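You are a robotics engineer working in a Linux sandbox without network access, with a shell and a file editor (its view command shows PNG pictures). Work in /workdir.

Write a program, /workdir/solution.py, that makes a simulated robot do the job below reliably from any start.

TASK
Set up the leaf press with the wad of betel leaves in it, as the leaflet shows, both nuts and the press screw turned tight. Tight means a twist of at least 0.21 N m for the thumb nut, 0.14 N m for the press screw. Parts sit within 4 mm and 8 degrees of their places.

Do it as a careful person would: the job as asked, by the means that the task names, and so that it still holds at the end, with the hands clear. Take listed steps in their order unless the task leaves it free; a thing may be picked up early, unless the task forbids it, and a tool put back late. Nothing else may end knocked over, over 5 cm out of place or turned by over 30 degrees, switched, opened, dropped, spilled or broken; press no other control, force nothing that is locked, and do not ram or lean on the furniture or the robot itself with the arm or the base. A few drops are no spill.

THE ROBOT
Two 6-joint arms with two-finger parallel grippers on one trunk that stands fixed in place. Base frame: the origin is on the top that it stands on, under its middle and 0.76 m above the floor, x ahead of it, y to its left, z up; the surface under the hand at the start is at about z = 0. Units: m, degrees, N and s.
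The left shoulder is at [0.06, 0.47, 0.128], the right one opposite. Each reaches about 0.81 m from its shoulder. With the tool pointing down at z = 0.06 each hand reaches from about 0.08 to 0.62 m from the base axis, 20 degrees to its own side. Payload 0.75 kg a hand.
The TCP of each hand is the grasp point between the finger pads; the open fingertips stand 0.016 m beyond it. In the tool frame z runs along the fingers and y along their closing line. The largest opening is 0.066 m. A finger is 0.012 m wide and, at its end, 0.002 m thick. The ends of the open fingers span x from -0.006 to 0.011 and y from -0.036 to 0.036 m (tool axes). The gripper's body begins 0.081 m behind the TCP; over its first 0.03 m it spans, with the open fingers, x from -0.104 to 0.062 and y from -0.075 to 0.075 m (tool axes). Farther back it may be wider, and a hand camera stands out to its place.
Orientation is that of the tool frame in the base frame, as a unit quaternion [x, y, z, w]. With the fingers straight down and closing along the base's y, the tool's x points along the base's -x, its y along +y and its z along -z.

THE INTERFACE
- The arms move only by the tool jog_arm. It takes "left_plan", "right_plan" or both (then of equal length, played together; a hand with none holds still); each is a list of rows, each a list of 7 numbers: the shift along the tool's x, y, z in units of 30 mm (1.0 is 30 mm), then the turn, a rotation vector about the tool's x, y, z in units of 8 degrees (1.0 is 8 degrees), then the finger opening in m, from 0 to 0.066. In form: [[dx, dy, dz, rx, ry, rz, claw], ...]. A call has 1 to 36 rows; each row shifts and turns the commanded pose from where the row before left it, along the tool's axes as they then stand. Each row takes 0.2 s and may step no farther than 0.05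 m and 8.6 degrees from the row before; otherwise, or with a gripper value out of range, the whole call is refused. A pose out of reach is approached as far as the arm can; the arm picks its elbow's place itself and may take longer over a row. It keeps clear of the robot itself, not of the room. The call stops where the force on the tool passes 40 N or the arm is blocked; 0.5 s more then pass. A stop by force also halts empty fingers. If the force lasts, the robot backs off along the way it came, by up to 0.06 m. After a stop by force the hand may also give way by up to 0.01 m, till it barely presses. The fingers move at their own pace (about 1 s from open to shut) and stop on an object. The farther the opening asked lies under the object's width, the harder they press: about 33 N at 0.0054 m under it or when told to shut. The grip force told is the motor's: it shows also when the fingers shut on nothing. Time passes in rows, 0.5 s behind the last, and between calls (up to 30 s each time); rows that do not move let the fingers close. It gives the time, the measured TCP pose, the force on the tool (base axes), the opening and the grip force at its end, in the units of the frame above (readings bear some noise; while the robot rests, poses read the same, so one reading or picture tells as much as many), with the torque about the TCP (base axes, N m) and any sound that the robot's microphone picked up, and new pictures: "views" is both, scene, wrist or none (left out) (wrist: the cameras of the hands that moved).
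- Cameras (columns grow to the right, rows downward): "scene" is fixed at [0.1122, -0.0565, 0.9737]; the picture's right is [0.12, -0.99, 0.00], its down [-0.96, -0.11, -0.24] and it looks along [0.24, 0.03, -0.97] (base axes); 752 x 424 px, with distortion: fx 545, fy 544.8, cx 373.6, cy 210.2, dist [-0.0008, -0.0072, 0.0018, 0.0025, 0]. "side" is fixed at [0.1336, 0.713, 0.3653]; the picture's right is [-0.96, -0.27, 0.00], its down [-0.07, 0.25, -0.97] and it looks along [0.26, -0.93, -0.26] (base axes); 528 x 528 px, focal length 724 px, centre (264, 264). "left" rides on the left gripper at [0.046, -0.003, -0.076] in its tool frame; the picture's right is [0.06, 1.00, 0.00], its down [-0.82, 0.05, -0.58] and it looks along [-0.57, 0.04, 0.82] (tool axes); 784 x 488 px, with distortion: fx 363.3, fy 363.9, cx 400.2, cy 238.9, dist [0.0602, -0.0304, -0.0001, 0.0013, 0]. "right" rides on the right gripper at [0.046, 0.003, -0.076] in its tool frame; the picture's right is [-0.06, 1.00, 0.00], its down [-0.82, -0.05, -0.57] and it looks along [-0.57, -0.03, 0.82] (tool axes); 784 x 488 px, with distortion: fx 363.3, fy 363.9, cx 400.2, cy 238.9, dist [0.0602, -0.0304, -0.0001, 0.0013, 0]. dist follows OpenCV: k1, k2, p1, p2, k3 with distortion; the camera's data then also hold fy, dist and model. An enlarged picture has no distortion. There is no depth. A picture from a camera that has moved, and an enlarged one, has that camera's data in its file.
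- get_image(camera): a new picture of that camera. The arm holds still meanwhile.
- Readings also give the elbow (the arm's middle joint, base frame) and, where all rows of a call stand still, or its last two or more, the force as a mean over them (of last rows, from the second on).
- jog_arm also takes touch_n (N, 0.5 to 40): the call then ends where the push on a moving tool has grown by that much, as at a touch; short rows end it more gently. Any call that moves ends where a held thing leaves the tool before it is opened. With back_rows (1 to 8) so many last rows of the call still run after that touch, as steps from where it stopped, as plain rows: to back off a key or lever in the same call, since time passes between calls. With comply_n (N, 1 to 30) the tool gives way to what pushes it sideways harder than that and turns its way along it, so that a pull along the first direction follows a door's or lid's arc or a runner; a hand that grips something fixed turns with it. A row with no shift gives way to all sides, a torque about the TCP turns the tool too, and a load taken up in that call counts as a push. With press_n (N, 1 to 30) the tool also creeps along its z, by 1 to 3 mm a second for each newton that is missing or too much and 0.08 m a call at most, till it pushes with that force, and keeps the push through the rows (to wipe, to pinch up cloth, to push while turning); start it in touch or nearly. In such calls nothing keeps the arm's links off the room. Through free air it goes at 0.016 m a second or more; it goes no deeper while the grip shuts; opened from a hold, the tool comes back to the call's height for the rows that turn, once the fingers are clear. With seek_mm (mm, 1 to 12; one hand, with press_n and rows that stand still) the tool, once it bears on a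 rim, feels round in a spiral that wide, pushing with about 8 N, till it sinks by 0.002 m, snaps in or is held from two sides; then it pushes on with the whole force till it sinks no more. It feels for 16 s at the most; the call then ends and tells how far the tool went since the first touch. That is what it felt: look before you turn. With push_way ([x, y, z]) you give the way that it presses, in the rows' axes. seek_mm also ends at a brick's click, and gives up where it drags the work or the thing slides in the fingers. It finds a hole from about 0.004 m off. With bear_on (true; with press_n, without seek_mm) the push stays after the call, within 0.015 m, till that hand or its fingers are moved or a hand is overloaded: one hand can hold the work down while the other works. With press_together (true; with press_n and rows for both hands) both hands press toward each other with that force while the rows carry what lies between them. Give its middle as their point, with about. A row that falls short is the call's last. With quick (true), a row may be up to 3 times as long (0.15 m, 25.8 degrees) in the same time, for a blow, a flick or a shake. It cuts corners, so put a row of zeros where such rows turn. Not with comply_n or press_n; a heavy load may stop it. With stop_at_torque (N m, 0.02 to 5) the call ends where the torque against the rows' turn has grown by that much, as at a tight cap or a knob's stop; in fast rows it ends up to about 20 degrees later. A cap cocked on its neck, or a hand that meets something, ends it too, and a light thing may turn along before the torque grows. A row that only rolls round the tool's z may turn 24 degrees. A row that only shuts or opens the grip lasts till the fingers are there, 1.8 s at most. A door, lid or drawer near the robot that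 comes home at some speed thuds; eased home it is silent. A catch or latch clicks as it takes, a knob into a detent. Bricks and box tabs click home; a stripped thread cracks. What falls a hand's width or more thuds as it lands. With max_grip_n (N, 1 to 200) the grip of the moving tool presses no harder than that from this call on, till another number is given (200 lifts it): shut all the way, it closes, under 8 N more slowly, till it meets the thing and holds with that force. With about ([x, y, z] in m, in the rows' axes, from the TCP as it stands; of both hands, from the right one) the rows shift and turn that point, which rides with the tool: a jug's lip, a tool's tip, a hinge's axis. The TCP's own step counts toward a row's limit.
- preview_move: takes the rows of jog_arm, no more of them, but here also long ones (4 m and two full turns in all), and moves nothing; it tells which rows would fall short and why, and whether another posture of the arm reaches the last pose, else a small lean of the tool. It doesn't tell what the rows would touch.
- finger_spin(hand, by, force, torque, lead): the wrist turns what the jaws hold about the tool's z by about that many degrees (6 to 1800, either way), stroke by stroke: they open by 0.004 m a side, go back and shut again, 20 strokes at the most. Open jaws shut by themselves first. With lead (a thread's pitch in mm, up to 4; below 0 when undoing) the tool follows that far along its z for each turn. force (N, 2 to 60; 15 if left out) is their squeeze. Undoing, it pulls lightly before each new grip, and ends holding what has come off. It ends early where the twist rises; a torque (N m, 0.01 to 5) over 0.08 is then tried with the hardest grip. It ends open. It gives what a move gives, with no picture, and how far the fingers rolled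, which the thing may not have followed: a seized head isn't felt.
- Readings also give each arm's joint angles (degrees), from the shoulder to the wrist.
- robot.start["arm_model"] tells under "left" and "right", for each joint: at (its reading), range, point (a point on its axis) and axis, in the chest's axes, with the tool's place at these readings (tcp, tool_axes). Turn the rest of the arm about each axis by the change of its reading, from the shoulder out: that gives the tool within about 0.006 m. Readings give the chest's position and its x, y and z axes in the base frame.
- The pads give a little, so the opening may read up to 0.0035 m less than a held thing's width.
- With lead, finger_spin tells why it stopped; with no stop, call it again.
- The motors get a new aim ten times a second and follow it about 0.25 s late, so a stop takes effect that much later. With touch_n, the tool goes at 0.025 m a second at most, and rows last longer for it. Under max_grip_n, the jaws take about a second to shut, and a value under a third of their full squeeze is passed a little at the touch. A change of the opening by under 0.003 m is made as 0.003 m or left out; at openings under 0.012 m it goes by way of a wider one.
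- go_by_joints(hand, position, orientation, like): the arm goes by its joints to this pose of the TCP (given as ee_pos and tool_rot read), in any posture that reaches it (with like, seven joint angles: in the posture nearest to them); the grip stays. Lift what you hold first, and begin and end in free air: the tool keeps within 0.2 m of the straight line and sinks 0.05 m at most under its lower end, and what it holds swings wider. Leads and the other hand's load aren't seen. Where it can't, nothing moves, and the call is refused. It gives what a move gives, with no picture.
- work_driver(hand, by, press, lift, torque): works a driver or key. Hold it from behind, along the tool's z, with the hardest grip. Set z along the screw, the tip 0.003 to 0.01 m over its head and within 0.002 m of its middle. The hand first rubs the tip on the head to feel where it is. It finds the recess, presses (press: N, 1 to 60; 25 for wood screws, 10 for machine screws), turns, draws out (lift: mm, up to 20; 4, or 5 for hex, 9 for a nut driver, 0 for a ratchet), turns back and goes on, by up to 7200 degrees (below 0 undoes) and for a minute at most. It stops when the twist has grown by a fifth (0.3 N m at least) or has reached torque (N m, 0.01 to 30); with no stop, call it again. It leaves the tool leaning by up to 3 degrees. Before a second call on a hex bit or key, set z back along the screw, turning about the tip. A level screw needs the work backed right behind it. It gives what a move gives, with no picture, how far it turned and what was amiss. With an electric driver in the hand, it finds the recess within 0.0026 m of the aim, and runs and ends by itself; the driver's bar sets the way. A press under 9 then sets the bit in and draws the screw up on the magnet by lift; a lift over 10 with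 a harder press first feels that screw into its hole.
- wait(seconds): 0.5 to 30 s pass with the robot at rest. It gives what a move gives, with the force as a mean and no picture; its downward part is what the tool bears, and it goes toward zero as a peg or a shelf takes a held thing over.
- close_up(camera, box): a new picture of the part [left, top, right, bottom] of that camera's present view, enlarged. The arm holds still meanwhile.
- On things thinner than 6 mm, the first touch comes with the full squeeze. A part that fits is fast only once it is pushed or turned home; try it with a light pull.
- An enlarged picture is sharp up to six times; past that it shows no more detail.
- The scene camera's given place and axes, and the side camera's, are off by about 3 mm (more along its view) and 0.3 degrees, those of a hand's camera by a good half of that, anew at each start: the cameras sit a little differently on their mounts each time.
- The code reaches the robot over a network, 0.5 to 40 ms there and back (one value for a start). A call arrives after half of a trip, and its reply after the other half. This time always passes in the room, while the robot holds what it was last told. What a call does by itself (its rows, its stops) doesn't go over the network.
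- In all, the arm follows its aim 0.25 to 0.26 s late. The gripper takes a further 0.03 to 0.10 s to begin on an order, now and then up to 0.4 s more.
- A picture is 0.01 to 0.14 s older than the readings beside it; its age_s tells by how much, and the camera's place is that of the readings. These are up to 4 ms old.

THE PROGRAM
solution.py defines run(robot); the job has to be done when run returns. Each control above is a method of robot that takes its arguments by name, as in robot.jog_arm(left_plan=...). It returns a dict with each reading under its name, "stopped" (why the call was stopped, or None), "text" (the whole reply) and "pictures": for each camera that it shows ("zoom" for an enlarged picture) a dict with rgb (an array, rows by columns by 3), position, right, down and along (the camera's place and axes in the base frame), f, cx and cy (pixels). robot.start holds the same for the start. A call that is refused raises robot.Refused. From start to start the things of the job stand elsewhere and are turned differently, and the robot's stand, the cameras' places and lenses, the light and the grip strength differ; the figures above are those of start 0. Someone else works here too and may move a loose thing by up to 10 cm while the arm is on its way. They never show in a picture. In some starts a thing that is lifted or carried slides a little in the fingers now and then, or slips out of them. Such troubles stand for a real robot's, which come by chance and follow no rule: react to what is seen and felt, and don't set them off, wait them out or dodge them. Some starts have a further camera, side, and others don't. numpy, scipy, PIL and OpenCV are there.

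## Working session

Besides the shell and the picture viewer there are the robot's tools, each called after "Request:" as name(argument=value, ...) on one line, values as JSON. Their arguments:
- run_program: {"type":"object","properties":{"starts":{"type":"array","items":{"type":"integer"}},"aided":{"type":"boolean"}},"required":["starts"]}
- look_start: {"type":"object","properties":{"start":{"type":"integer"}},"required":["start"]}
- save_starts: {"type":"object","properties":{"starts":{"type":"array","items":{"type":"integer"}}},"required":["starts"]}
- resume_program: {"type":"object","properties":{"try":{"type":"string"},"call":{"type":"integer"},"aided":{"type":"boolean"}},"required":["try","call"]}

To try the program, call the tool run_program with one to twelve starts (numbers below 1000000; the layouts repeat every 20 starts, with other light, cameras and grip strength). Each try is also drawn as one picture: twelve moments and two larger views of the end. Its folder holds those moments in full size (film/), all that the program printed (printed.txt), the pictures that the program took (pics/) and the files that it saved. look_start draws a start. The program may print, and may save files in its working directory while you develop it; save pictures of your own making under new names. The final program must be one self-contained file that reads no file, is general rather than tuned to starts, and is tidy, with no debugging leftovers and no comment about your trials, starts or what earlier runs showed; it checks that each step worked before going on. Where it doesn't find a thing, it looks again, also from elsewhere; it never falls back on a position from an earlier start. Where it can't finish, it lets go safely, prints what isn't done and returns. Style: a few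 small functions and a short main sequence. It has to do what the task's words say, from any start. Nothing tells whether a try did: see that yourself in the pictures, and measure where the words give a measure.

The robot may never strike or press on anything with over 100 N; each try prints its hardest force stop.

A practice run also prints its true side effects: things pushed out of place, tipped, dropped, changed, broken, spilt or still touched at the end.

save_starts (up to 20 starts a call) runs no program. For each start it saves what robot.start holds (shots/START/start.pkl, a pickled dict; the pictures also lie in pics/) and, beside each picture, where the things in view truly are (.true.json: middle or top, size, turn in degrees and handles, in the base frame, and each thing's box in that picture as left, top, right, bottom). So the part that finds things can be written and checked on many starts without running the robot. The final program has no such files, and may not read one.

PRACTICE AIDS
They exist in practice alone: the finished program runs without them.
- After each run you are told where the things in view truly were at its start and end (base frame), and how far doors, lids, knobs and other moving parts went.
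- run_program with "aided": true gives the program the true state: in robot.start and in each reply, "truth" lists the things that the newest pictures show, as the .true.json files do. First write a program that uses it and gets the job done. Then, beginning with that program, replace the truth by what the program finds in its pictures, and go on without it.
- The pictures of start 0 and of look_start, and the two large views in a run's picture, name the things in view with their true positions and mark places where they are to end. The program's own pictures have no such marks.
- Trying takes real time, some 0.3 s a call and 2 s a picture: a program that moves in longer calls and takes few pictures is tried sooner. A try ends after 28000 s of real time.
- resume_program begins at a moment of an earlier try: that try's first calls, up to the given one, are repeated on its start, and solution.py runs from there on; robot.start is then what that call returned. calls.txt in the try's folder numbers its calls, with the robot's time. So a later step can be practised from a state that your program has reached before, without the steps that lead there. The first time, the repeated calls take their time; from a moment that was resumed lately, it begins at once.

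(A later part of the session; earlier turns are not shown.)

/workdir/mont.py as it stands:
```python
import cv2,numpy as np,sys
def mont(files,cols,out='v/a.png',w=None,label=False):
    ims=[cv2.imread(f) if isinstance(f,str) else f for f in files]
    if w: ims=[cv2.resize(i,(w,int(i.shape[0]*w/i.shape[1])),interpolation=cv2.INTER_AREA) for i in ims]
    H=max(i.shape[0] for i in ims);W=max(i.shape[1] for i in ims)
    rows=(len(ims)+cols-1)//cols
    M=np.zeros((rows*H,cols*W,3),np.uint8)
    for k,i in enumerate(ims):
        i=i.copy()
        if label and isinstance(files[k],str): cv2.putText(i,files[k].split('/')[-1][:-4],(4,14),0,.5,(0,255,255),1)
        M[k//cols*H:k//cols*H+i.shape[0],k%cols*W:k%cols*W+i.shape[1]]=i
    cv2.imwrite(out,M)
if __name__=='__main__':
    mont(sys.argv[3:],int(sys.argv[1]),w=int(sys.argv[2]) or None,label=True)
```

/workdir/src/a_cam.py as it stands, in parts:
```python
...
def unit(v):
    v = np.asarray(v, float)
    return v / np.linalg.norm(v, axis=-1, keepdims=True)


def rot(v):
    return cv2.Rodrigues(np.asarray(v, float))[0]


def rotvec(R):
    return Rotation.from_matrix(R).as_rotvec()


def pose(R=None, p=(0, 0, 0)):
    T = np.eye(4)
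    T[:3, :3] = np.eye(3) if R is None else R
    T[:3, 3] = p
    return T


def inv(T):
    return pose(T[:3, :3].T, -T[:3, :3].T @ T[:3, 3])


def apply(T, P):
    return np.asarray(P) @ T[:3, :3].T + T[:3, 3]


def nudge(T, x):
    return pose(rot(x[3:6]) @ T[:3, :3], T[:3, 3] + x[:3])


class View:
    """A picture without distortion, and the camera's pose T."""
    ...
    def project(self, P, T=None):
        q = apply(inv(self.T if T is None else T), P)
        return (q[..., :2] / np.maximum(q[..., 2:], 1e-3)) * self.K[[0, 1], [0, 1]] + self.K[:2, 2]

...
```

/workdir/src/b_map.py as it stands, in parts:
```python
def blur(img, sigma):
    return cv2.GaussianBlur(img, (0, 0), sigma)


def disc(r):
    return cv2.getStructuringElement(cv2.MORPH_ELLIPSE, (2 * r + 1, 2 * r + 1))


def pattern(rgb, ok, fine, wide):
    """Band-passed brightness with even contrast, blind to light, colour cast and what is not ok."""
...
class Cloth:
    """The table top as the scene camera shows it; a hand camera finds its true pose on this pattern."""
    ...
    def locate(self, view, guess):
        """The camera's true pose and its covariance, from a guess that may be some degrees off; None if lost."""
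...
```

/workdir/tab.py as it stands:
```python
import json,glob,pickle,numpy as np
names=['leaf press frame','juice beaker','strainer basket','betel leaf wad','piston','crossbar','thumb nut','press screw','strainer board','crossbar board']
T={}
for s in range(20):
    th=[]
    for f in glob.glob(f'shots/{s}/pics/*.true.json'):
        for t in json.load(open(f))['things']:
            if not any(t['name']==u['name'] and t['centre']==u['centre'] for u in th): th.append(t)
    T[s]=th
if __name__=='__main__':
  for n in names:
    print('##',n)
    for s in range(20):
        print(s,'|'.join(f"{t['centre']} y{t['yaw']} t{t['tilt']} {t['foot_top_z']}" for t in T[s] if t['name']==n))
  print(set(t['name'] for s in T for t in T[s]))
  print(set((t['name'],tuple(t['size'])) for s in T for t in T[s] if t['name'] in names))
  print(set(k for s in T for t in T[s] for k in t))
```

View /workdir/v/a.png

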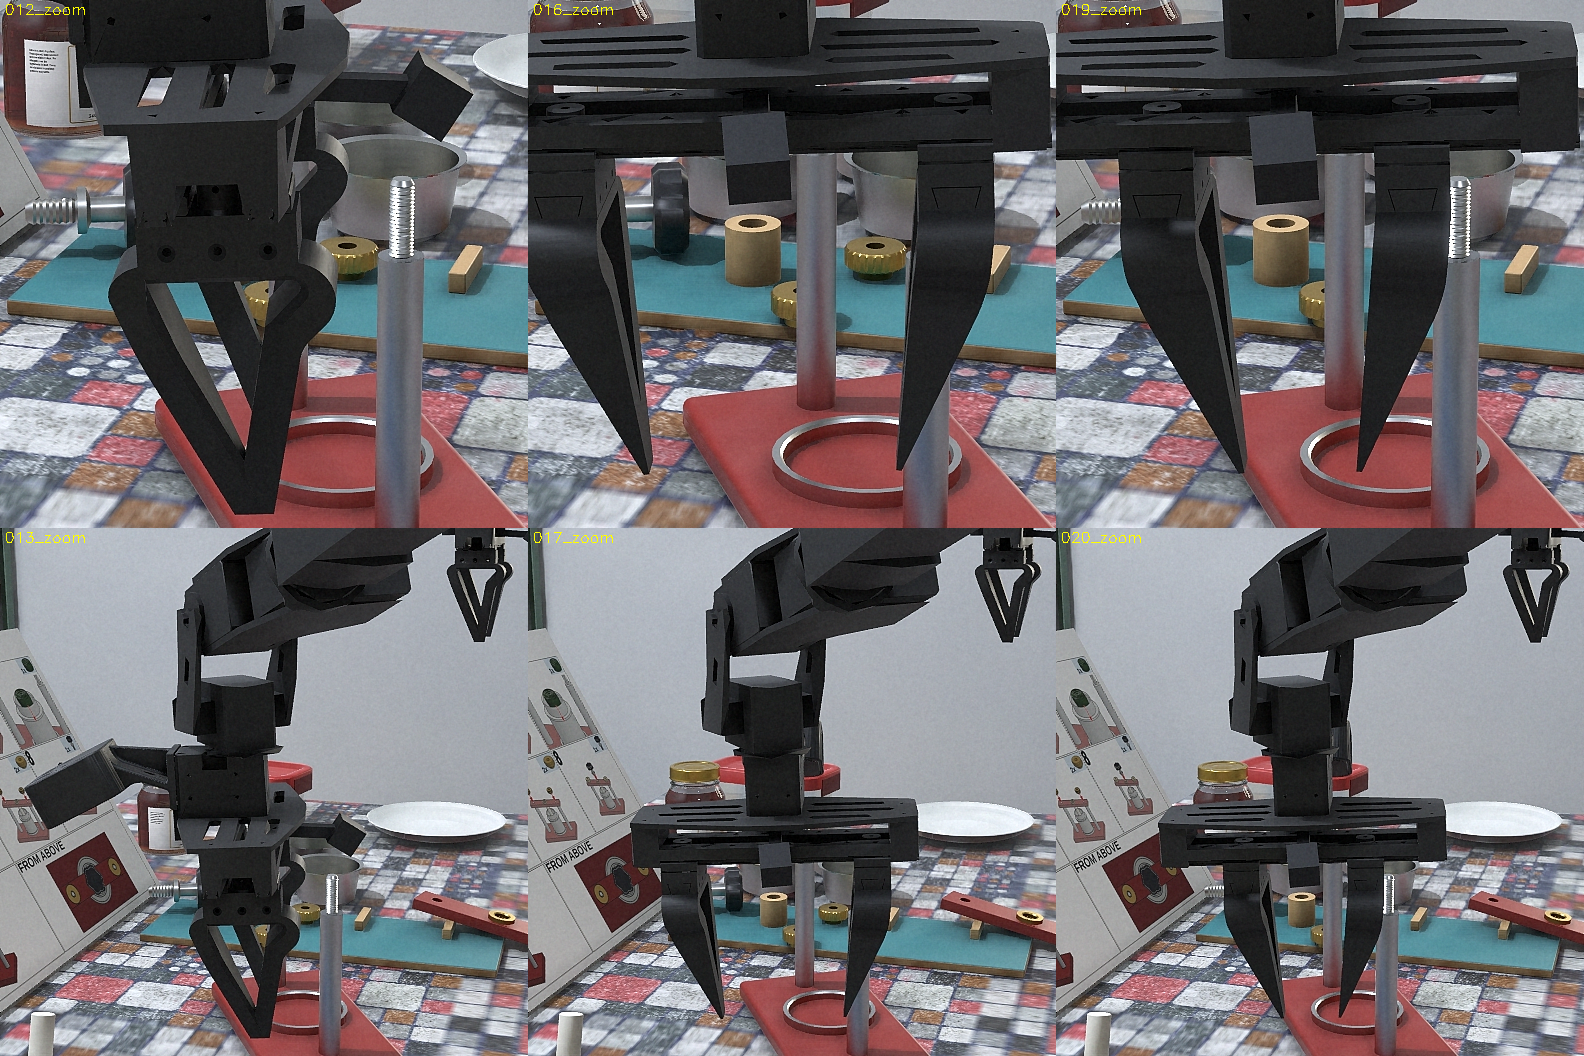

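```bash
cd /workdir; cat > src/c_kin.py <<'E'
class Linkage:
    """The arm's kinematics, in radians and the base frame."""

    def __init__(self, start, side):
        model = start["arm_model"][side]
        chest = pose(np.array(start["chest axes"], float).T, start["chest position"])
        self.used = [0, 1, 3, 4, 5, 6]
        self.zero = np.radians(model["at"])[self.used]
        self.limits = np.radians(model["range"])[self.used].T
        self.points = apply(chest, model["point"])[self.used]
        self.axes = unit(np.array(model["axis"])[self.used] @ chest[:3, :3].T)
        self.tool = chest @ pose(Rotation.from_matrix(np.array(model["tool_axes"]).T).as_matrix(), model["tcp"])

    def forward(self, q):
        """Pose of the tool, its Jacobian, and the joints' places."""
        T, points, axes = np.eye(4), [], []
        for angle, point, axis in zip(q - self.zero, self.points, self.axes):
            points.append(apply(T, point))
            axes.append(T[:3, :3] @ axis)
            R = rot(axis * angle)
            T = T @ pose(R, point - R @ point)
        T, points, axes = T @ self.tool, np.array(points), np.array(axes)
        return T, np.c_[np.cross(axes, T[:3, 3] - points), axes].T, points

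    def solve(self, goal, q):
        """Joint angles near q for this pose, or None."""
        for _ in range(40):
            T, J, _ = self.forward(q)
            miss = gap(goal, T)
            if np.abs(miss).max() < 1e-5:
                return q
            step = np.linalg.solve(J.T @ J + 1e-5 * np.eye(6), J.T @ miss)
            q = q + step / max(1, np.abs(step).max() / 0.4)
        return None
E
cat >> src/a_cam.py <<'E'


def gap(A, B):
    """Shift and turn that take pose B to pose A."""
    return np.r_[A[:3, 3] - B[:3, 3], rotvec(A[:3, :3] @ B[:3, :3].T)]
E
cat > t_hy.py <<'E'
import sys,pickle,time
for f in ('a_cam','b_map','c_kin'): exec(open(f'src/{f}.py').read())
np.set_printoptions(suppress=True,precision=2,linewidth=200,floatmode='fixed',sign=' ')
L=pickle.load(open(sys.argv[1],'rb'))
zs=[View(d['pictures']['zoom']) for d in L if d['tag']=='zoom']
sc=[View(d['pictures']['scene']) for d in L if d['tag']=='scene'][0]
cl=Cloth([sc]+zs)
h='left';K=Linkage(L[0],h)
for d in L:
    if d['tag']=='hy':
            v=View(d['pictures'][h]); t=time.time()
            g=v.rgb.max(axis=2); dark=cv2.morphologyEx((blur(g,1.5)<60).astype(np.uint8),cv2.MORPH_OPEN,disc(9))
            v.free[cv2.dilate(dark,disc(6))>0]=0
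            T,C=cl.locate(v,v.told); Tt=pose(Rotation.from_quat(d[h+'_tool_rot']).as_matrix(),d[h+'_ee_pos'])
            if 'he' not in dir(): he=inv(v.told)@Tt
            Tt=v.told@he
            true=T@he
            q0=np.radians(d[h+'_joint angles'])[K.used]
            qr=K.solve(Tt,q0); qt=K.solve(true,q0); qc=K.solve(pose(Rotation.from_quat(d['cmd'][2]).as_matrix(),d['cmd'][1]),q0)
            if 'q00' not in dir(): q00=qc; print(np.degrees(qr),np.degrees(q0))
            print(np.degrees(qc-q00)[[0,1,2,4,5]],'c-r',np.degrees(qc-qr),'t-r',np.degrees(qt-qr),np.round((true[:3,3]-d['cmd'][1])*1e3,1))
E
python3 t_hy.py runs/005*/log.pkl
```

```text
[65.95 27.69 57.56 -0.06 94.72 65.66] [ 66.00  27.60  57.70   0.00  94.70  65.80]
[ 0.00  0.00  0.00  0.00  0.00] c-r [ 0.09  0.37 -0.39  0.10  0.07  0.33] t-r [-0.90 -1.14  1.81  1.62  1.35 -4.02] [-2.40 13.00  1.50]
[-0.32  0.32 -0.53  0.21 -0.32] c-r [-0.27  0.26 -0.20  0.14  0.06 -0.07] t-r [-0.78 -0.68  0.98  1.61  1.68 -3.99] [-4.90  9.00  2.00]
[-0.63  0.65 -1.07  0.43 -0.63] c-r [-0.36  0.41 -0.41  0.15  0.08 -0.39] t-r [-0.72 -0.60  0.90  1.64  1.71 -4.00] [-6.40  8.90  2.10]
[-0.95  0.98 -1.63  0.65 -0.95] c-r [-0.35  0.37 -0.17  0.15 -0.15 -0.44] t-r [-0.74 -0.67  1.08  1.63  1.57 -3.99] [-6.20  9.10  2.60]
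[-1.26  1.32 -2.19  0.87 -1.26] c-r [-0.36  0.30 -0.04  0.16 -0.17 -0.45] t-r [-0.70 -0.77  1.20  1.64  1.55 -3.97] [-6.60  8.90  2.90]
[-1.57  1.67 -2.78  1.11 -1.57] c-r [-0.34  0.57 -0.46  0.15 -0.02 -0.41] t-r [-0.73 -0.64  0.98  1.65  1.66 -3.96] [-6.60  9.50  3.20]
[-1.26  1.32 -2.19  0.87 -1.26] c-r [-0.03  0.19  0.17  0.15 -0.18 -0.10] t-r [-0.78 -0.72  1.14  1.64  1.55 -3.97] [-3.10  9.50  3.10]
[-0.95  0.98 -1.62  0.64 -0.95] c-r [ 0.22 -0.16  0.09  0.15  0.01  0.17] t-r [-0.84 -0.65  0.93  1.64  1.68 -4.02] [-0.30  9.70  0.00]
[-0.63  0.65 -1.07  0.43 -0.63] c-r [ 0.21 -0.51  0.36  0.14 -0.05  0.20] t-r [-0.80 -0.65  0.95  1.64  1.67 -3.99] [-0.20  8.60 -1.70]
[-0.32  0.32 -0.53  0.21 -0.32] c-r [ 0.20 -0.89  0.55  0.16 -0.16  0.19] t-r [-0.87 -0.73  1.12  1.64  1.58 -4.03] [ 0.50  8.60 -4.00]
[-0.00  0.00 -0.00  0.00 -0.00] c-r [ 0.28 -0.96  0.31  0.15 -0.08  0.27] t-r [-0.79 -0.62  0.95  1.63  1.67 -3.99] [ 0.40  8.60 -6.00]
[ 0.32 -0.31  0.51 -0.20  0.32] c-r [ 0.24 -1.00  0.46  0.16 -0.20  0.25] t-r [-0.84 -0.55  0.87  1.63  1.68 -4.01] [ 0.80  8.40 -5.70]
[ 0.18 -1.01  1.66 -0.65  0.18] c-r [ 0.09 -1.19  0.81  0.16 -0.37  0.10] t-r [-0.75 -0.61  0.93  1.63  1.68 -3.95] [-0.90  7.10 -5.30]
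[ 0.04 -1.70  2.78 -1.08  0.03] c-r [-0.09 -1.25  0.86  0.17 -0.35 -0.09] t-r [-0.79 -0.58  0.86  1.64  1.70 -3.99] [-2.00  6.20 -5.40]
[-0.11 -2.38  3.87 -1.50 -0.11] c-r [-0.21 -1.13  0.57  0.16 -0.19 -0.19] t-r [-0.79 -0.63  0.90  1.67  1.71 -3.98] [-3.30  6.30 -5.60]
[-0.25 -3.04  4.94 -1.90 -0.26] c-r [-0.33 -1.15  0.70  0.19 -0.25 -0.36] t-r [-0.76 -0.52  0.85  1.67  1.68 -3.97] [-4.20  5.30 -5.80]
[-0.40 -3.70  5.99 -2.29 -0.40] c-r [-0.43 -1.20  0.61  0.17 -0.10 -0.46] t-r [-0.78 -0.60  0.88  1.66  1.67 -3.98] [-4.70  4.90 -6.10]
[-0.25 -3.04  4.94 -1.90 -0.26] c-r [-0.29 -0.49 -0.09  0.17  0.01 -0.34] t-r [-0.82 -0.59  1.11  1.65  1.60 -4.01] [-4.70  8.40 -5.20]
[-0.11 -2.38  3.87 -1.50 -0.11] c-r [-0.09  0.11 -0.18  0.18 -0.06 -0.12] t-r [-0.76 -0.64  1.13  1.65  1.58 -3.94] [-4.00 10.00 -0.30]
[ 0.04 -1.70  2.78 -1.08  0.04] c-r [ 0.06  0.30 -0.21  0.17  0.01  0.01] t-r [-0.80 -0.78  1.16  1.66  1.61 -3.99] [-2.80 10.90  2.20]
[ 0.18 -1.01  1.66 -0.65  0.18] c-r [ 0.18  0.28 -0.20  0.18 -0.05  0.14] t-r [-0.81 -0.79  1.14  1.68  1.62 -4.01] [-1.60 11.50  2.30]
[ 0.32 -0.31  0.51 -0.20  0.32] c-r [ 0.30  0.26 -0.20  0.18  0.03  0.27] t-r [-0.79 -0.71  1.12  1.62  1.59 -3.98] [-0.40 11.30  1.60]
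[ 0.46  0.40 -0.67  0.26  0.46] c-r [ 0.17  0.30 -0.22  0.18  0.02  0.18] t-r [-0.81 -0.78  1.23  1.62  1.51 -3.98] [-1.30 11.20  1.90]
[ 0.46  0.50 -1.60  1.10  0.46] c-r [ 0.15  0.33 -0.49  0.17  0.08  0.14] t-r [-0.78 -0.66  1.07  1.62  1.56 -4.00] [-1.80 11.10  0.60]
[ 0.46  0.62 -2.56  1.94  0.46] c-r [ 0.15  0.27 -0.16  0.18  0.01  0.15] t-r [-0.77 -0.75  1.24  1.61  1.50 -3.99] [-1.60 10.70  1.70]
[ 0.46  0.76 -3.56  2.80  0.46] c-r [ 0.14  0.32 -0.23  0.17 -0.04  0.16] t-r [-0.79 -0.81  1.41  1.62  1.38 -3.99] [-1.80 11.20  1.40]
[ 0.46  0.92 -4.59  3.68  0.46] c-r [ 0.15  0.25 -0.15  0.19  0.01  0.17] t-r [-0.77 -0.77  1.24  1.64  1.50 -4.00] [-1.50 10.70  1.70]
[ 0.46  1.09 -5.66  4.57  0.46] c-r [ 0.16  0.31 -0.18  0.19 -0.04  0.16] t-r [-0.76 -0.76  1.24  1.63  1.50 -4.00] [-1.70 10.90  2.10]
[ 0.46  0.92 -4.60  3.68  0.46] c-r [ 0.15  0.05  0.98  0.17 -0.45  0.17] t-r [-0.77 -0.74  1.22  1.62  1.67 -4.00] [-1.00  9.50  5.70]
[ 0.46  0.76 -3.57  2.80  0.46] c-r [ 0.11 -0.13  0.75  0.21 -0.33  0.12] t-r [-0.81 -0.74  1.11  1.65  1.60 -4.04] [-0.80  8.90  3.60]
[ 0.46  0.62 -2.57  1.94  0.46] c-r [ 0.12 -0.29  0.46  0.19 -0.18  0.14] t-r [-0.78 -0.73  1.01  1.63  1.69 -3.99] [-1.00  9.00  1.10]
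[ 0.46  0.50 -1.60  1.10  0.46] c-r [ 0.11 -0.46  0.35  0.20 -0.09  0.14] t-r [-0.77 -0.75  1.13  1.63  1.60 -3.97] [-1.10  8.80 -1.20]
[ 0.46  0.40 -0.66  0.26  0.46] c-r [ 0.09 -0.54  0.63  0.20 -0.23  0.11] t-r [-0.81 -0.75  0.99  1.65  1.71 -4.02] [-0.80  8.40  0.10]
[ 0.46  0.32  0.24 -0.56  0.46] c-r [ 0.10 -0.59  0.86  0.20 -0.27  0.11] t-r [-0.77 -0.70  1.06  1.63  1.65 -3.98] [-0.70  7.80  0.10]
[ 0.46  0.25  1.12 -1.37  0.46] c-r [ 0.09 -0.71  1.30  0.20 -0.57  0.12] t-r [-0.79 -0.72  1.13  1.64  1.60 -3.97] [-0.50  7.40  1.20]
```

```bash
cd /workdir; cat > src/d_shape.py <<'E'
class Shape:
    """Turned pieces (x of the axis, outline of (radius, z) points) and boxes (half x, half y, z0, z1), in mm."""

    def __init__(self, turned, boxes=()):
        self.turned = [(x / 1000, np.array(outline, float) / 1000) for x, outline in turned]
        self.boxes = [np.array(box, float) / 1000 for box in boxes]
        self.tables = []
        for _, outline in self.turned:
            table = np.zeros((1200, 200), np.uint8)
            cv2.fillPoly(table, [np.round((outline + (0, 0.1)) * 4000).astype(np.int32)], 1)
            self.tables.append(cv2.erode(table, disc(1)) > 0)

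    def inside(self, P):
        row = np.clip((P[..., 2] + 0.1) * 4000 + 0.5, 0, 1199).astype(int)
        hit, claimed = np.zeros(P.shape[:-1], bool), np.zeros(P.shape[:-1], bool)
        for (x, outline), table in zip(self.turned, self.tables):
            r = np.hypot(P[..., 0] - x, P[..., 1])
            hit |= table[row, np.minimum(r * 4000 + 0.5, 199).astype(int)]
        for hx, hy, z0, z1 in self.boxes:
            hit |= (abs(P[..., 0]) < hx - 3e-4) & (abs(P[..., 1]) < hy - 3e-4) & (P[..., 2] > z0 + 3e-4) & (P[..., 2] < z1 - 3e-4)
        return hit

    def hides(self, P, eye, reach=0.09):
        steps = 0.0008 + reach * np.linspace(0, 1, 48) ** 1.6
        return self.inside(P[:, None] + unit(eye - P)[:, None] * steps[:, None]).any(axis=1)

    def edges(self, eye, spacing):
        """Points on the edges and outlines that the eye sees, and their tangents."""
        points, tangents, lines = [], [], []
        for x, outline in self.turned:
            to_eye = eye - (x, 0, 0)
            for r, z in outline[outline[:, 0] > 0]:
                a = np.linspace(0, 2 * np.pi, max(12, int(2 * np.pi * r / spacing)), endpoint=False)
                points.append(np.c_[x + r * np.cos(a), r * np.sin(a), z + 0 * a])
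                tangents.append(np.c_[-np.sin(a), np.cos(a), 0 * a])
            for (r0, z0), (r1, z1) in zip(outline, outline[1:]):
                if z1 - z0 > 0.003 and r0 > 0:
                    c = (r0 + (r1 - r0) * (to_eye[2] - z0) / (z1 - z0)) / (np.hypot(*to_eye[:2]) + 1e-9)
                    for a in np.arctan2(to_eye[1], to_eye[0]) + np.arccos(np.clip(c, -1, 1)) * np.array([1, -1] if abs(c) < 1 else []):
                        lines.append([(x + r * np.cos(a), r * np.sin(a), z) for r, z in ((r0, z0), (r1, z1))])
        for hx, hy, z0, z1 in self.boxes:
            ring = [(hx, hy), (-hx, hy), (-hx, -hy), (hx, -hy), (hx, hy)]
            for a, b in zip(ring, ring[1:]):
                lines += [[(*a, z0), (*b, z0)], [(*a, z1), (*b, z1)], [(*a, z0), (*a, z1)]]
        for a, b in np.array(lines):
            n = max(1, int(np.linalg.norm(b - a) / spacing))
            points.append(a + (b - a) * ((np.arange(n) + 0.5) / n)[:, None])
            tangents.append(np.tile(unit(b - a), (n, 1)))
        points, tangents = np.vstack(points), np.vstack(tangents)
        seen = ~self.hides(points, eye)
        return points[seen], tangents[seen]
E
cat > src/e_parts.py <<'E'
POST_X = 62.0
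POST = [(0, 14), (7, 14), (7, 119), (4, 119), (4, 142), (3, 143), (0, 143)]
SHAPES = {
    "frame": Shape([(0, [(34, 14), (34, 19), (31, 19), (30, 14)]), (POST_X, POST), (-POST_X, POST)], [(85, 48, 0, 14)]),
    "beaker": Shape([(0, [(0, 0), (26, 0), (29, 3), (29, 52), (27, 52), (27, 2), (0, 2)])]),
    "basket": Shape([(0, [(0, 0), (21, 0), (24.5, 4), (24.5, 31), (31, 31), (31, 33.5), (24.5, 33.5), (24.5, 49), (22, 48), (22, 2), (0, 2)])]),
    "wad": Shape([(0, [(0, 0), (15, 0), (16.5, 9), (15, 18), (0, 18)])]),
    "piston": Shape([(0, [(0, 0), (19, 0), (20.5, 2), (20.5, 9), (8, 9), (8, 44), (0, 44)])]),
    "crossbar": Shape([(0, [(12, 11), (12, 14), (7, 14)]), (POST_X, [(4.8, 11)]), (-POST_X, [(4.8, 11)])], [(80, 15, 0, 11)]),
    "nut": Shape([(0, [(4.2, 0), (8, 0), (8, 5), (14, 5), (14, 14), (4.2, 14)])]),
    "screw": Shape([(0, [(0, 0), (4, 0), (6, 3), (6, 24), (11, 24), (11, 28), (6, 28), (6, 46), (20, 46), (20, 62), (0, 62)])]),
}
E
cat > t_dim.py <<'E'
import sys,pickle,json
for f in ('a_cam','b_map','d_shape','e_parts'): exec(open(f'src/{f}.py').read())
from mont import mont
def draw(v,sh,T,z=2,crop=None):
    im=cv2.resize(v.rgb[:,:,::-1],None,fx=z,fy=z,interpolation=cv2.INTER_CUBIC)
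    P,_=sh.edges(apply(inv(T),v.T[:3,3]),.0012)
    for p in v.project(apply(T,P)): cv2.circle(im,tuple(np.round((p+.5)*z-.5).astype(int)),1,(255,0,255),-1)
    return im
A=pickle.load(open('runs/003_start0/out.pkl','rb'));B=pickle.load(open('runs/003_start8/out.pkl','rb'))
for n,p in list(A.items())+list(B.items()):
    pass
# elevation of each view and mm per px
for nm,D,P in (('side_juice_beaker',A,[0.239,0.132,0.034]),('side_strainer_basket',A,[0.321,0.15,0.033]),('side_piston',B,[0.432,0.161,0.03]),('side_leaf_press_frame',B,[.29,0,.072]),('side_crossbar',B,[.427,-.144,.015]),('side_thumb_nut',B,[.232,-.146,.015]),('side_press_screw',A,[.5,-.254,.029]),('side_top',A,[.325,-.035,.125])):
    v=View(D[nm]); q=apply(inv(v.T),P); d=v.T[:3,3]-P
    print(nm,'mm/px',1000*q[2]/v.K[0,0],'elev',np.degrees(np.arcsin(d[2]/np.linalg.norm(d))),v.project(np.array(P)))
E
python3 t_dim.py; python3 mont.py 2 0 runs/003_start0/side_press_screw.png runs/003_start8/side_piston.png
```

```text
side_juice_beaker mm/px 0.1520194779661195 elev 29.29530659620598 [267.73449185 267.389221  ]
side_strainer_basket mm/px 0.1515183683576146 elev 29.249774058783505 [266.66543644 268.10106588]
side_piston mm/px 0.1342269992756993 elev 20.596510278067235 [271.33686205 270.5278407 ]
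side_leaf_press_frame mm/px 0.3417503408235921 elev 22.94671381847941 [265.50410557 267.15049883]
side_crossbar mm/px 0.341686478062134 elev 25.508889116909515 [264.88805988 265.83349571]
side_thumb_nut mm/px 0.1138254966115718 elev 30.79587635680827 [271.16014059 266.27193135]
side_press_screw mm/px 0.18964762610761515 elev 18.015256351655506 [268.09289146 270.26165305]
side_top mm/px 0.1711084753882717 elev 17.28766878776808 [265.45286306 266.48497267]
```

View /workdir/v/a.png

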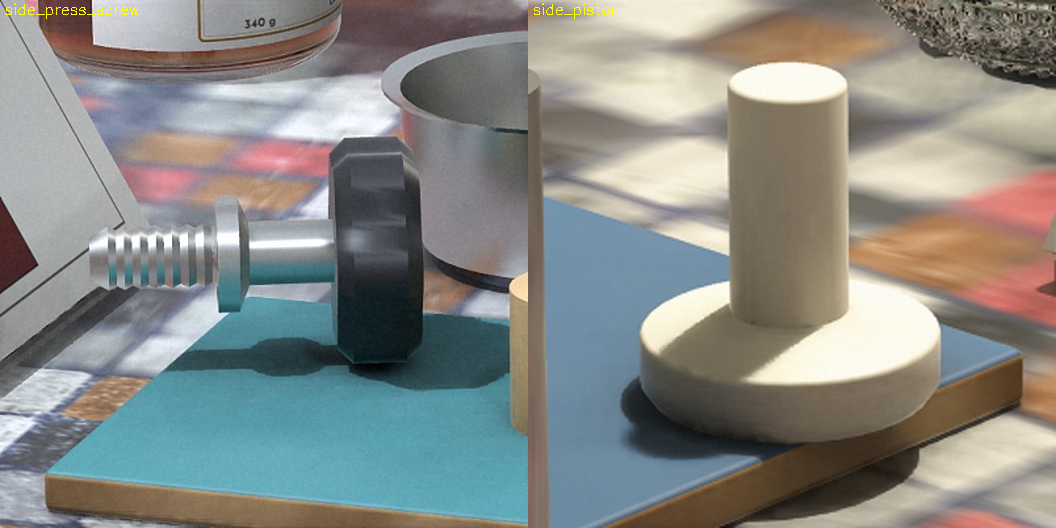

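```bash
cd /workdir; cat > src/f_fit.py <<'E'
def sample(img, uv):
    uv = uv.astype(np.float32)
    return cv2.remap(img, uv[..., 0], uv[..., 1], cv2.INTER_LINEAR)


def slopes(view):
    if not hasattr(view, "slopes"):
        img = blur(view.rgb.astype(np.float32), 0.8)
        level = blur(img.mean(axis=2), 3)[..., None] + 25
        view.slopes = [cv2.Scharr(img, cv2.CV_32F, *way) / (32 * level) for way in ((1, 0), (0, 1))]
    return view.slopes


def edge_marks(view, shape, T, width, others):
    """Per model edge point: how it moves across the edge with the pose, and the picture's edges near it."""
    eye = view.T[:3, 3]
    pixel = np.linalg.norm(T[:3, 3] - eye) / view.K[0, 0]
    P, tangent = shape.edges(apply(inv(T), eye), max(3 * pixel, 0.0015, width / 2))
    P, tangent = apply(T, P), tangent @ T[:3, :3].T
    uv = view.project(P)
    keep = sample(view.free, uv[None])[0] == 255
    for other, place in others:
        keep &= ~other.hides(apply(inv(place), P), apply(inv(place), eye), 0.16)
    if keep.sum() < 6:
        return None
    P, tangent, uv = P[keep], tangent[keep], uv[keep]
    along = unit(view.project(P + 1e-4 * tangent) - uv + 1e-12)
    normal = along[:, ::-1] * (1, -1)
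    G = np.stack([((view.project(P + 1e-5 * e) - uv) * normal).sum(axis=1) * 1e5 for e in np.eye(3)], axis=1)
    sigma = max(width / pixel, 0.9)
    t = np.arange(-np.ceil(2.5 * sigma) - 1, np.ceil(2.5 * sigma) + 2)
    spots = uv[:, None] + normal[:, None] * t[:, None]
    gx, gy = (sum(sample(g, spots + k * along[:, None]) for k in (-1.2, 0, 1.2)) / 3 for g in slopes(view))
    across, aside = (np.linalg.norm(gx * n[:, None, :1] + gy * n[:, None, 1:], axis=2) for n in (normal, along))
    a, b, c = across[:, :-2], across[:, 1:-1], across[:, 2:]
    strength = b ** 2 / (b ** 2 + 6 * aside[:, 1:-1] ** 2 + 0.045 ** 2) * ((b >= a) & (b > c))
    strength *= sample(view.free, spots[:, 1:-1]) == 255
    offset = t[1:-1] + np.clip(0.5 * (c - a) / (2 * b - a - c + 1e-9), -0.5, 0.5)
    return np.c_[G, np.cross(P - T[:3, 3], G)], offset, strength, sigma, keep.mean(), uv


def fit(shape, T, views, spread, widths=(0.002, 0.001, 0.0005, 0.0003), others=(), about=None):
    """Lays the shape's edges on the pictures' edges. spread: how far each of the six pose values may be off.
    Gives the pose, the share of the edges that were found, and the share that was in sight."""
    about, stiff = T if about is None else about, np.diag(1 / np.square(spread))
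    found = sight = 0.0
    for width in widths:
        marks = [m for m in (edge_marks(view, shape, T, width, others) for view in views) if m]
        if not marks:
            return T, 0.0, 0.0
        x, away = np.zeros(6), gap(T, about)
        for _ in range(5):
            H, g, hits = stiff.copy(), -stiff @ (away + x), []
            for J, offset, strength, sigma, *_ in marks:
                miss = offset - (J @ x)[:, None]
                w = strength * np.exp(-0.5 * (miss / sigma) ** 2)
                weight = 1 / (w.sum(axis=1) + 0.15) / (2.5 * sigma) ** 2
                H += J.T @ (J * (w.sum(axis=1) * weight)[:, None])
                g += J.T @ ((w * miss).sum(axis=1) * weight)
                hits.append(w.max(axis=1))
            x += np.linalg.solve(H, g)
        T = nudge(T, x)
        found, sight = np.concatenate(hits).mean(), max(m[4] for m in marks)
    return T, found, sight
E
cat > dev.py <<'E'
import sys,pickle,json,glob,time,os
for f in sorted(glob.glob('/workdir/src/[a-y]_*.py')): exec(compile(open(f).read(),f,'exec'))
from mont import mont
np.set_printoptions(suppress=True,precision=2,linewidth=200,floatmode='fixed',sign=' ')
def draw(v,items,z=2,crop=False,txt=None):
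    im=cv2.resize(v.rgb[:,:,::-1],None,fx=z,fy=z,interpolation=cv2.INTER_CUBIC)
    for sh,T in items:
        P,_=sh.edges(apply(inv(T),v.T[:3,3]),max(.0012,5/z*np.linalg.norm(T[:3,3]-v.T[:3,3])/v.K[0,0]))
        uv=(v.project(apply(T,P))+.5)*z-.5
        for p in np.round(uv).astype(int):
            if 0<=p[0]<im.shape[1]-1 and 0<=p[1]<im.shape[0]-1: im[p[1]:p[1]+2,p[0]:p[0]+2]=(255,0,255)
    if crop:
        c=(uv.min(0)+uv.max(0))/2; h=int((uv.max(0)-uv.min(0)).max()*.58)+4
        im=cv2.getRectSubPix(im,(2*h,2*h),(float(int(c[0])+.5),float(int(c[1])+.5)))
        im=cv2.resize(im,(crop,crop),interpolation=cv2.INTER_AREA)
    if txt: cv2.putText(im,txt,(3,14),0,.45,(0,255,255),1)
    return im
def Rz(a): return rot([0,0,np.radians(a)])
E
cat > t_dim.py <<'E'
from dev import *
A=pickle.load(open('runs/003_start0/out.pkl','rb'));B=pickle.load(open('runs/003_start8/out.pkl','rb'))
out=[]
def lying(c,yaw):
    R=Rz(yaw)@rot([0,np.pi/2,0]); return pose(R,np.array(c)-R[:,2]*.031)
for k,nm,D,T in (('beaker','side_juice_beaker',A,pose(p=[0.239,0.132,0.008])),('basket','side_strainer_basket',A,pose(p=[0.321,0.15,0.008])),('piston','side_piston',B,pose(p=[0.432,0.161,0.008])),('frame','side_leaf_press_frame',B,pose(Rz(-76),[.29,0,0])),('crossbar','side_crossbar',B,pose(Rz(-79),[.427,-.144,.008])),('nut','side_thumb_nut',B,pose(p=[.232,-.146,.008])),('screw','side_press_screw',A,lying([.5,-.254,.029],-158)),('frame','side_top',A,pose(Rz(-57),[.325,-.035,0])),('wad','side_betel_leaf_wad',A,pose(p=[.485,.178,.008]))):
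    v=View(D[nm]); t=time.time()
    T2,s,si=fit(SHAPES[k],T,[v],[.004]*3+[.01,.01,.05],(.004,.002,.002,.001,.0005,.0003))
    print(k,gap(T2,T)*[1e3,1e3,1e3,57,57,57],s,si,time.time()-t)
    out.append(draw(v,[(SHAPES[k],T2)],1))
mont(out,3)
E
python3 t_dim.py
```

```text
beaker [ 2.89 -0.35  1.31 -0.16 -0.04  0.00] 0.6417550473986526 1.0 0.06780004501342773
basket [ 1.95  0.91  2.45  0.38  0.07 -0.00] 0.5172237902420431 1.0 0.06819510459899902
piston [ 1.18  3.01  3.55  0.08  0.00  0.00] 0.5765902637981238 1.0 0.03887677192687988
frame [ 8.72  9.36  0.49 -0.56  0.47  0.48] 0.4305030216382112 0.9362298528381219 0.1025397777557373
crossbar [ 2.53  4.22  1.07  0.12 -0.01 -0.08] 0.559918706226571 1.0 0.04990530014038086
nut [ 4.26  4.55  0.98 -0.39  0.75 -0.00] 0.5166510283582735 1.0 0.03182864189147949
screw [ 3.58 -2.19  2.21  0.00 -0.00 -0.12] 0.4507463721035906 1.0 0.04592704772949219
frame [ 1.22  1.95  1.42 -0.12  0.12 -0.19] 0.4124507762610067 0.20750551876379691 0.07738900184631348
wad [ 2.60 -2.07  0.50  0.31  0.33  0.00] 0.4833723683505582 1.0 0.036478281021118164
```

View /workdir/v/a.png

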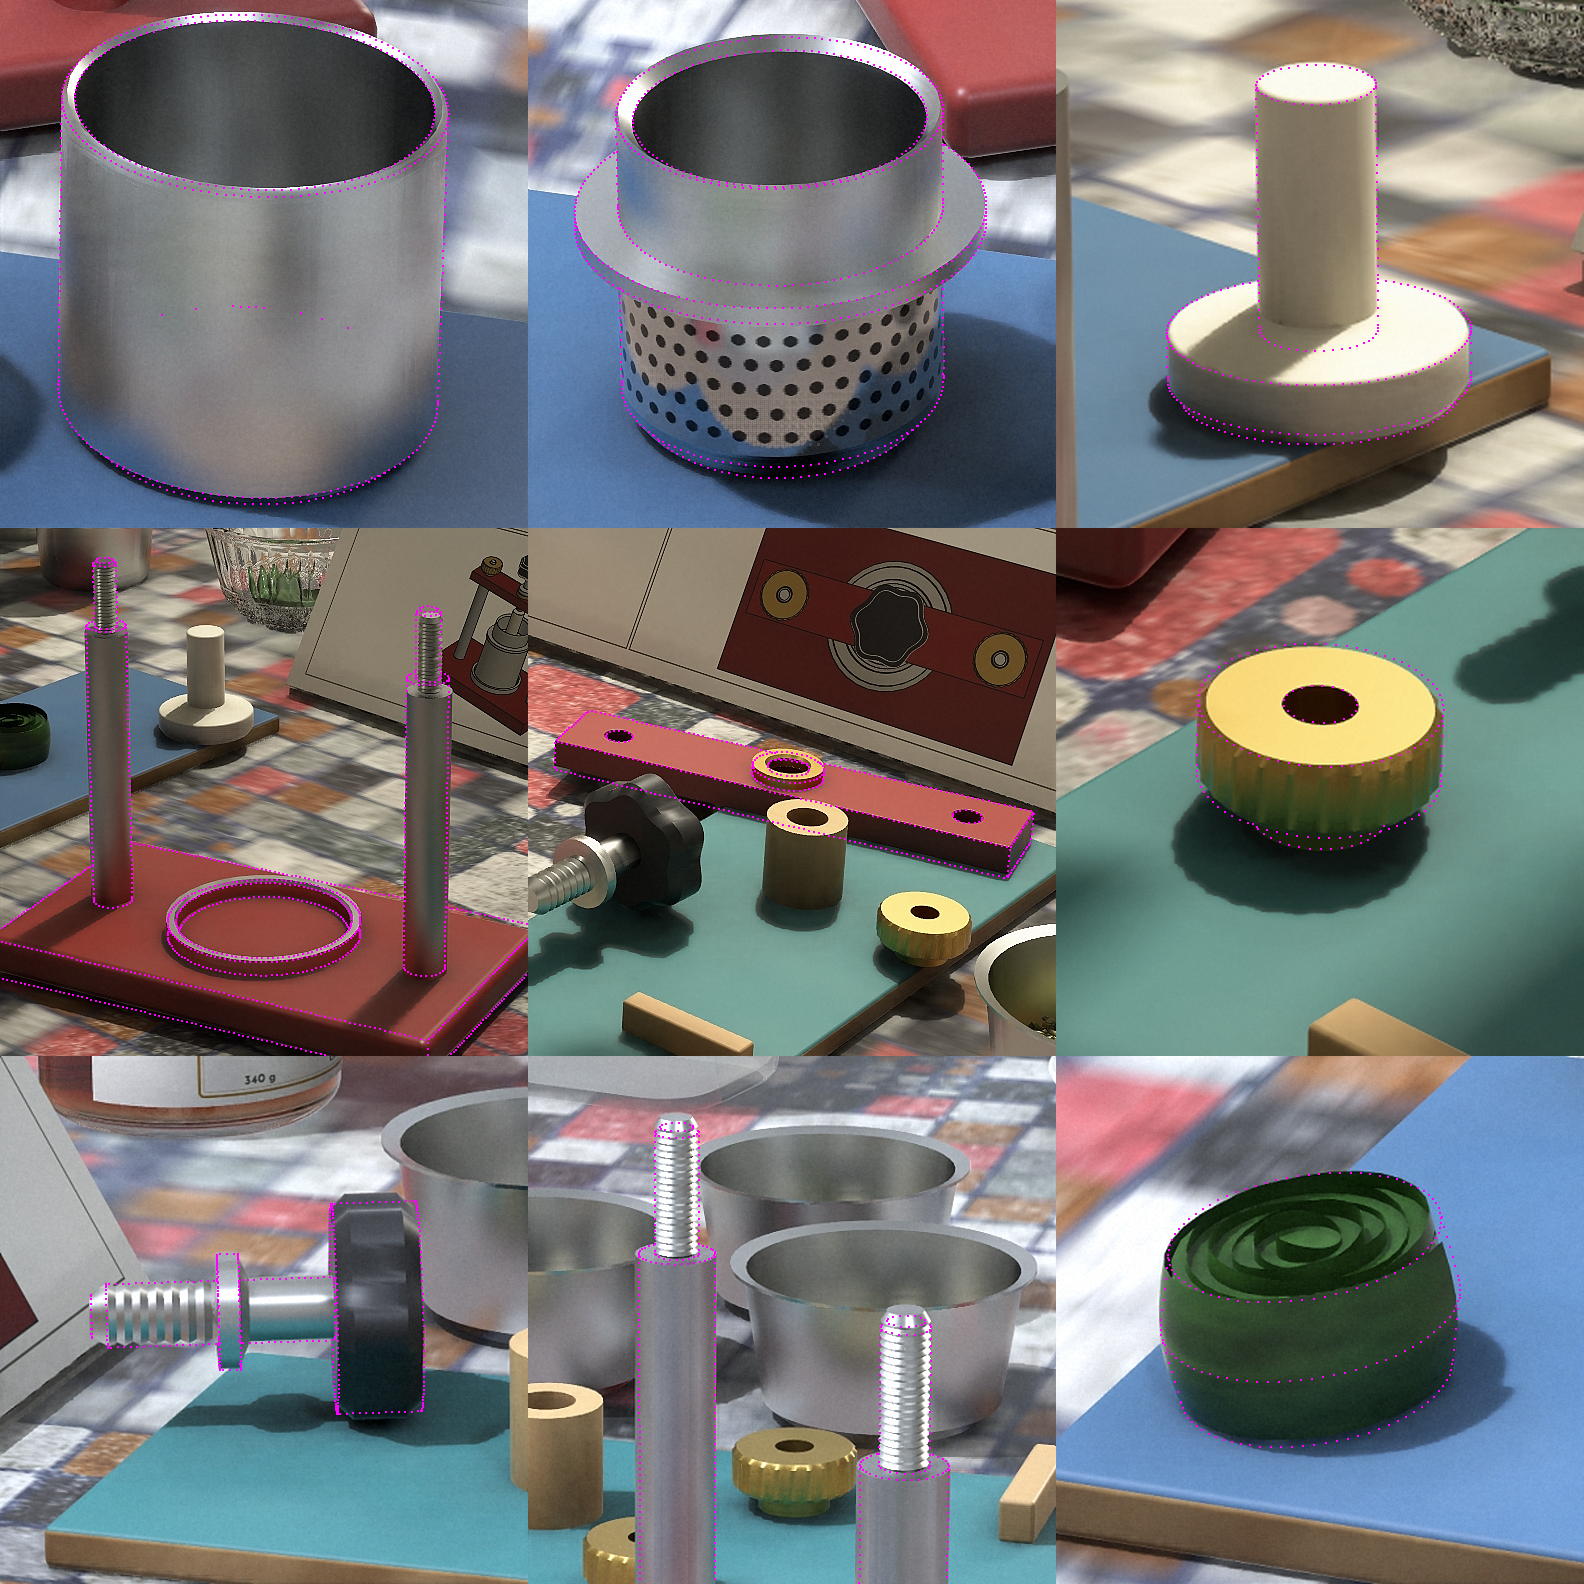

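```bash
cd /workdir
cat > t_dim2.py <<'E'
from dev import *
from scipy.optimize import minimize
A=pickle.load(open('runs/003_start0/out.pkl','rb'));B=pickle.load(open('runs/003_start8/out.pkl','rb'))
L=pickle.load(open('runs/004_start0/log.pkl','rb'))
zs=[View(d['pictures']['zoom']) for d in L if d['tag']=='zoom']
hv=[]
for d in L:
    for h in ('left','right'):
        if h in d.get('pictures',{}):
            v=View(d['pictures'][h]);hv.append(v)
if os.path.exists('v/hv.pkl'): Ts=pickle.load(open('v/hv.pkl','rb'))
else:
    cl=Cloth(zs);Ts=[]
for i,v in enumerate(hv):
    g=v.rgb.max(axis=2); dark=cv2.morphologyEx((blur(g,1.5)<50).astype(np.uint8),cv2.MORPH_OPEN,disc(12))
    v.free[cv2.dilate(dark,disc(5))>0]=0
    if len(Ts)<=i: Ts.append(cl.locate(v,v.told)[0])
    v.T=Ts[i]
pickle.dump(Ts,open('v/hv.pkl','wb'))
def post(x,r,zs,zb,rt,zc): return (x,[(0,zb),(r,zb),(r,zs),(4,zs),(4,zc),(rt,143),(0,143)])
M={
'frame':(lambda p:Shape([(0,[(p[0],p[5]),(p[0],p[1]),(p[2],p[1]),(p[3],p[5])]),post(62,p[4],p[6],p[5],2.8,141.6),post(-62,p[4],p[6],p[5],2.8,141.6)],[(85,48,0.5,p[5]-1)]),[34,19,31,30,7,14,118.5],pose(Rz(-57),[.322,-.035,0]),[('side_leaf_press_frame',B,pose(Rz(-76),[.294,.005,0])),('side_top',A,pose(Rz(-57),[.326,-.033,0.001]))]),
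'beaker':(lambda p:Shape([(0,[(0,0),(p[0],0),(29,p[1]),(29,52),(p[2],p[3]),(p[2],2),(0,2)])]),[26,3,27,51],pose(p=[.237,.132,.008]),[('side_juice_beaker',A,pose(p=[.242,.132,.009]))]),
'basket':(lambda p:Shape([(0,[(0,0),(p[0],0),(p[1],p[2]),(p[1],p[3]),(31,p[3]),(31,p[4]),(p[1],p[4]),(p[1],49),(p[5],p[6]),(p[5],2),(0,2)])]),[21,24.5,4,31,33.5,22,47.5],pose(p=[.319,.15,.008]),[('side_strainer_basket',A,pose(p=[.323,.151,.01]))]),
'piston':(lambda p:Shape([(0,[(0,0),(p[0],0),(20.4,p[1]),(20.4,p[2]),(p[3],p[4]),(p[3],44.4),(0,44.4)])]),[18.5,2,9.5,8,11],None,[('side_piston',B,pose(p=[.433,.164,.011]))]),
'crossbar':(lambda p:Shape([(0,[(p[0],p[1]),(p[0],14),(p[2],14)]),(p[3],[(p[4],p[1])]),(-p[3],[(p[4],p[1])])],[(80,15,0,p[1])]),[12,11,7.5,62,4.8],pose(Rz(168)@rot([0,np.radians(-9),0]),[.200,-.274,.012]),[('side_crossbar',B,pose(Rz(-79),[.4295,-.14,.009]))]),
'nut':(lambda p:Shape([(0,[(p[0],0),(p[1],0),(p[1],p[2]),(p[3],p[2]),(p[3],13),(p[4],14),(p[0],14)])]),[4.2,7.5,5,13.8,13],pose(p=[.376,-.257,.008]),[('side_thumb_nut',B,pose(p=[.236,-.142,.009]))]),
}
for k in sys.argv[1:]:
    mk,p,T0,sv=M[k]; p=np.array(p,float); items=[]
    for nm,D,T in sv: items.append([View(D[nm]),T,3])
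    if T0 is not None:
        for v in hv:
            if np.linalg.norm(v.T[:3,3]-T0[:3,3])<.33:
                T,s,si=fit(mk(p),T0,[v],[.004]*3+[.01,.01,.05],(.004,.002,.002,.001,.0005))
                if si>.7 and s>.35: items.append([v,T,1])
    items=items[:7]
    def score(p,upd=False):
        sh=mk(p);S=0
        for it in items:
            T,s,si=fit(sh,it[1],[it[0]],[.002]*3+[.005,.005,.02],(.0004,.0003)); S+=s*it[2]
            if upd: it[1]=T
        return S/sum(i[2] for i in items)
    best=score(p,True)
    for st in (.8,.4,.4,.2):
        for i in range(len(p)):
            for sg in (1,-1):
                q=p.copy();q[i]+=sg*st;s=score(q)
                if s>best: p,best=q,score(q,True);break
    print(k,len(items),p,best)
    mont([draw(it[0],[(mk(p),it[1])],2,380) for it in items],4,out=f'v/{k}.png')
E
(python3 t_dim2.py frame crossbar; python3 t_dim2.py beaker basket piston nut) 2>&1
```

```text
frame 7 [  34.00   20.40   31.00   30.60    7.40   14.40  119.50] 0.612669334904645
crossbar 1 [ 12.00  12.40   8.10  62.00   4.80] 0.6348684466427905
beaker 5 [ 27.00   3.20  27.00  52.80] 0.6008245401499516
basket 7 [ 22.40  24.30   4.40  32.80  32.90  22.00  47.10] 0.6535887390318906
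piston 1 [ 18.70   0.80   8.70   8.00  12.00] 0.7071655084598695
nut 5 [  4.20   8.10   5.20  13.20  13.00] 0.7179459176454268
```

```bash
cd /workdir; python3 - <<'E'
s=open('t_dim2.py').read()
s=s[:s.index('    def score(p,upd')]+'''
    p0=p.copy()
    for rnd in range(6):
        sh=mk(p); n=len(p); H=np.eye(n)/1.5**2; g=(p0-p)/1.5**2
        for it in items:
            v=it[0]; w=(.0008,.0006,.0005,.0004,.0003,.0003)[rnd]
            it[1],s,si=fit(sh,it[1],[v],[.003]*3+[.005,.005,.02],(w,w))
            T=it[1]; J,off,st,sig,_,uv=edge_marks(v,sh,T,w,())
            ww=st*np.exp(-.5*(off/sig)**2); W=ww.sum(1)/(ww.sum(1)+.15)/(2.5*sig)**2*it[2]; r=(ww*off).sum(1)/(ww.sum(1)+1e-9)
            eye=apply(inv(T),v.T[:3,3]); pix=np.linalg.norm(eye)/v.K[0,0]; sp=max(3*pix,.0015,w/2)
            P,_=sh.edges(eye,sp); uv0=v.project(apply(T,P))
            from scipy.spatial import cKDTree
            P=P[cKDTree(uv0).query(uv)[1]]
            D=np.zeros((len(P),n))
            for i in range(n):
                q=p.copy();q[i]+=.1; P2,t2=mk(q).edges(eye,sp/4); dd,j=cKDTree(P2).query(P); d=P2[j]-P; d-=t2[j]*(d*t2[j]).sum(1)[:,None]
                d[np.linalg.norm(d,axis=1)>.00016]=0
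                D[:,i]=(J[:,:3]*(d@T[:3,:3].T)).sum(1)/.1
            Hp=J.T@(J*W[:,None])+np.diag(1/np.square([.003]*3+[.003,.003,.02])); X=J.T@(D*W[:,None])
            H+=D.T@(D*W[:,None])-X.T@np.linalg.solve(Hp,X); g+=D.T@(W*r)-X.T@np.linalg.solve(Hp,J.T@(W*r))
        p=p+1.5*np.linalg.solve(H,g)
    print(k,len(items),p,np.sqrt(np.diag(np.linalg.inv(H))))
    mont([draw(it[0],[(mk(p),it[1])],2,380) for it in items],4,out=f'v/{k}.png')
'''
s=s.replace("def post(x,r,zs,zb,rt,zc): return (x,","def post(x,r,zs,zb,rt,zc): return (x,").replace("post(62,","post(p[7],").replace("post(-62,","post(-p[7],").replace("[34,19,31,30,7,14,118.5]","[34,19.5,31,30.5,7,14,119,62]").replace("[12,11,7.5,62,4.8]","[12,11.5,7.8,62,4.8]").replace("[18.5,2,9.5,8,11]","[18.5,2,9,8,12]").replace("np.radians(-9)","np.radians(9)")
open('t_dim3.py','w').write(s)
E
python3 t_dim3.py frame crossbar beaker basket piston nut; python3 -c "
import cv2,numpy as np
cv2.imwrite('v/a.png',np.vstack([cv2.imread(f'v/{k}.png')[:380] for k in ('frame','crossbar','basket','nut')]))"
```

```text
frame 7 [  33.95   19.83   30.67   31.74    7.41   14.10  117.72   62.25] [ 0.05  0.08  0.06  0.12  0.02  0.08  0.09  0.06]
crossbar 2 [ 12.05   9.78   7.61  62.14   4.83] [ 0.07  0.05  0.12  0.13  0.09]
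beaker 5 [ 26.08   1.24  27.57  51.09] [ 1.48  0.13  0.05  0.08]
basket 7 [ 22.18  24.32   2.89  29.92  32.85  22.16  46.91] [ 0.18  0.05  0.14  0.12  0.09  0.07  0.10]
piston 1 [ 18.86   0.87   8.77   7.98  12.00] [ 0.37  0.18  0.15  0.06  0.19]
nut 5 [  4.22   8.28   4.51  12.80  13.25] [ 0.12  0.20  0.15  0.10  0.08]
```

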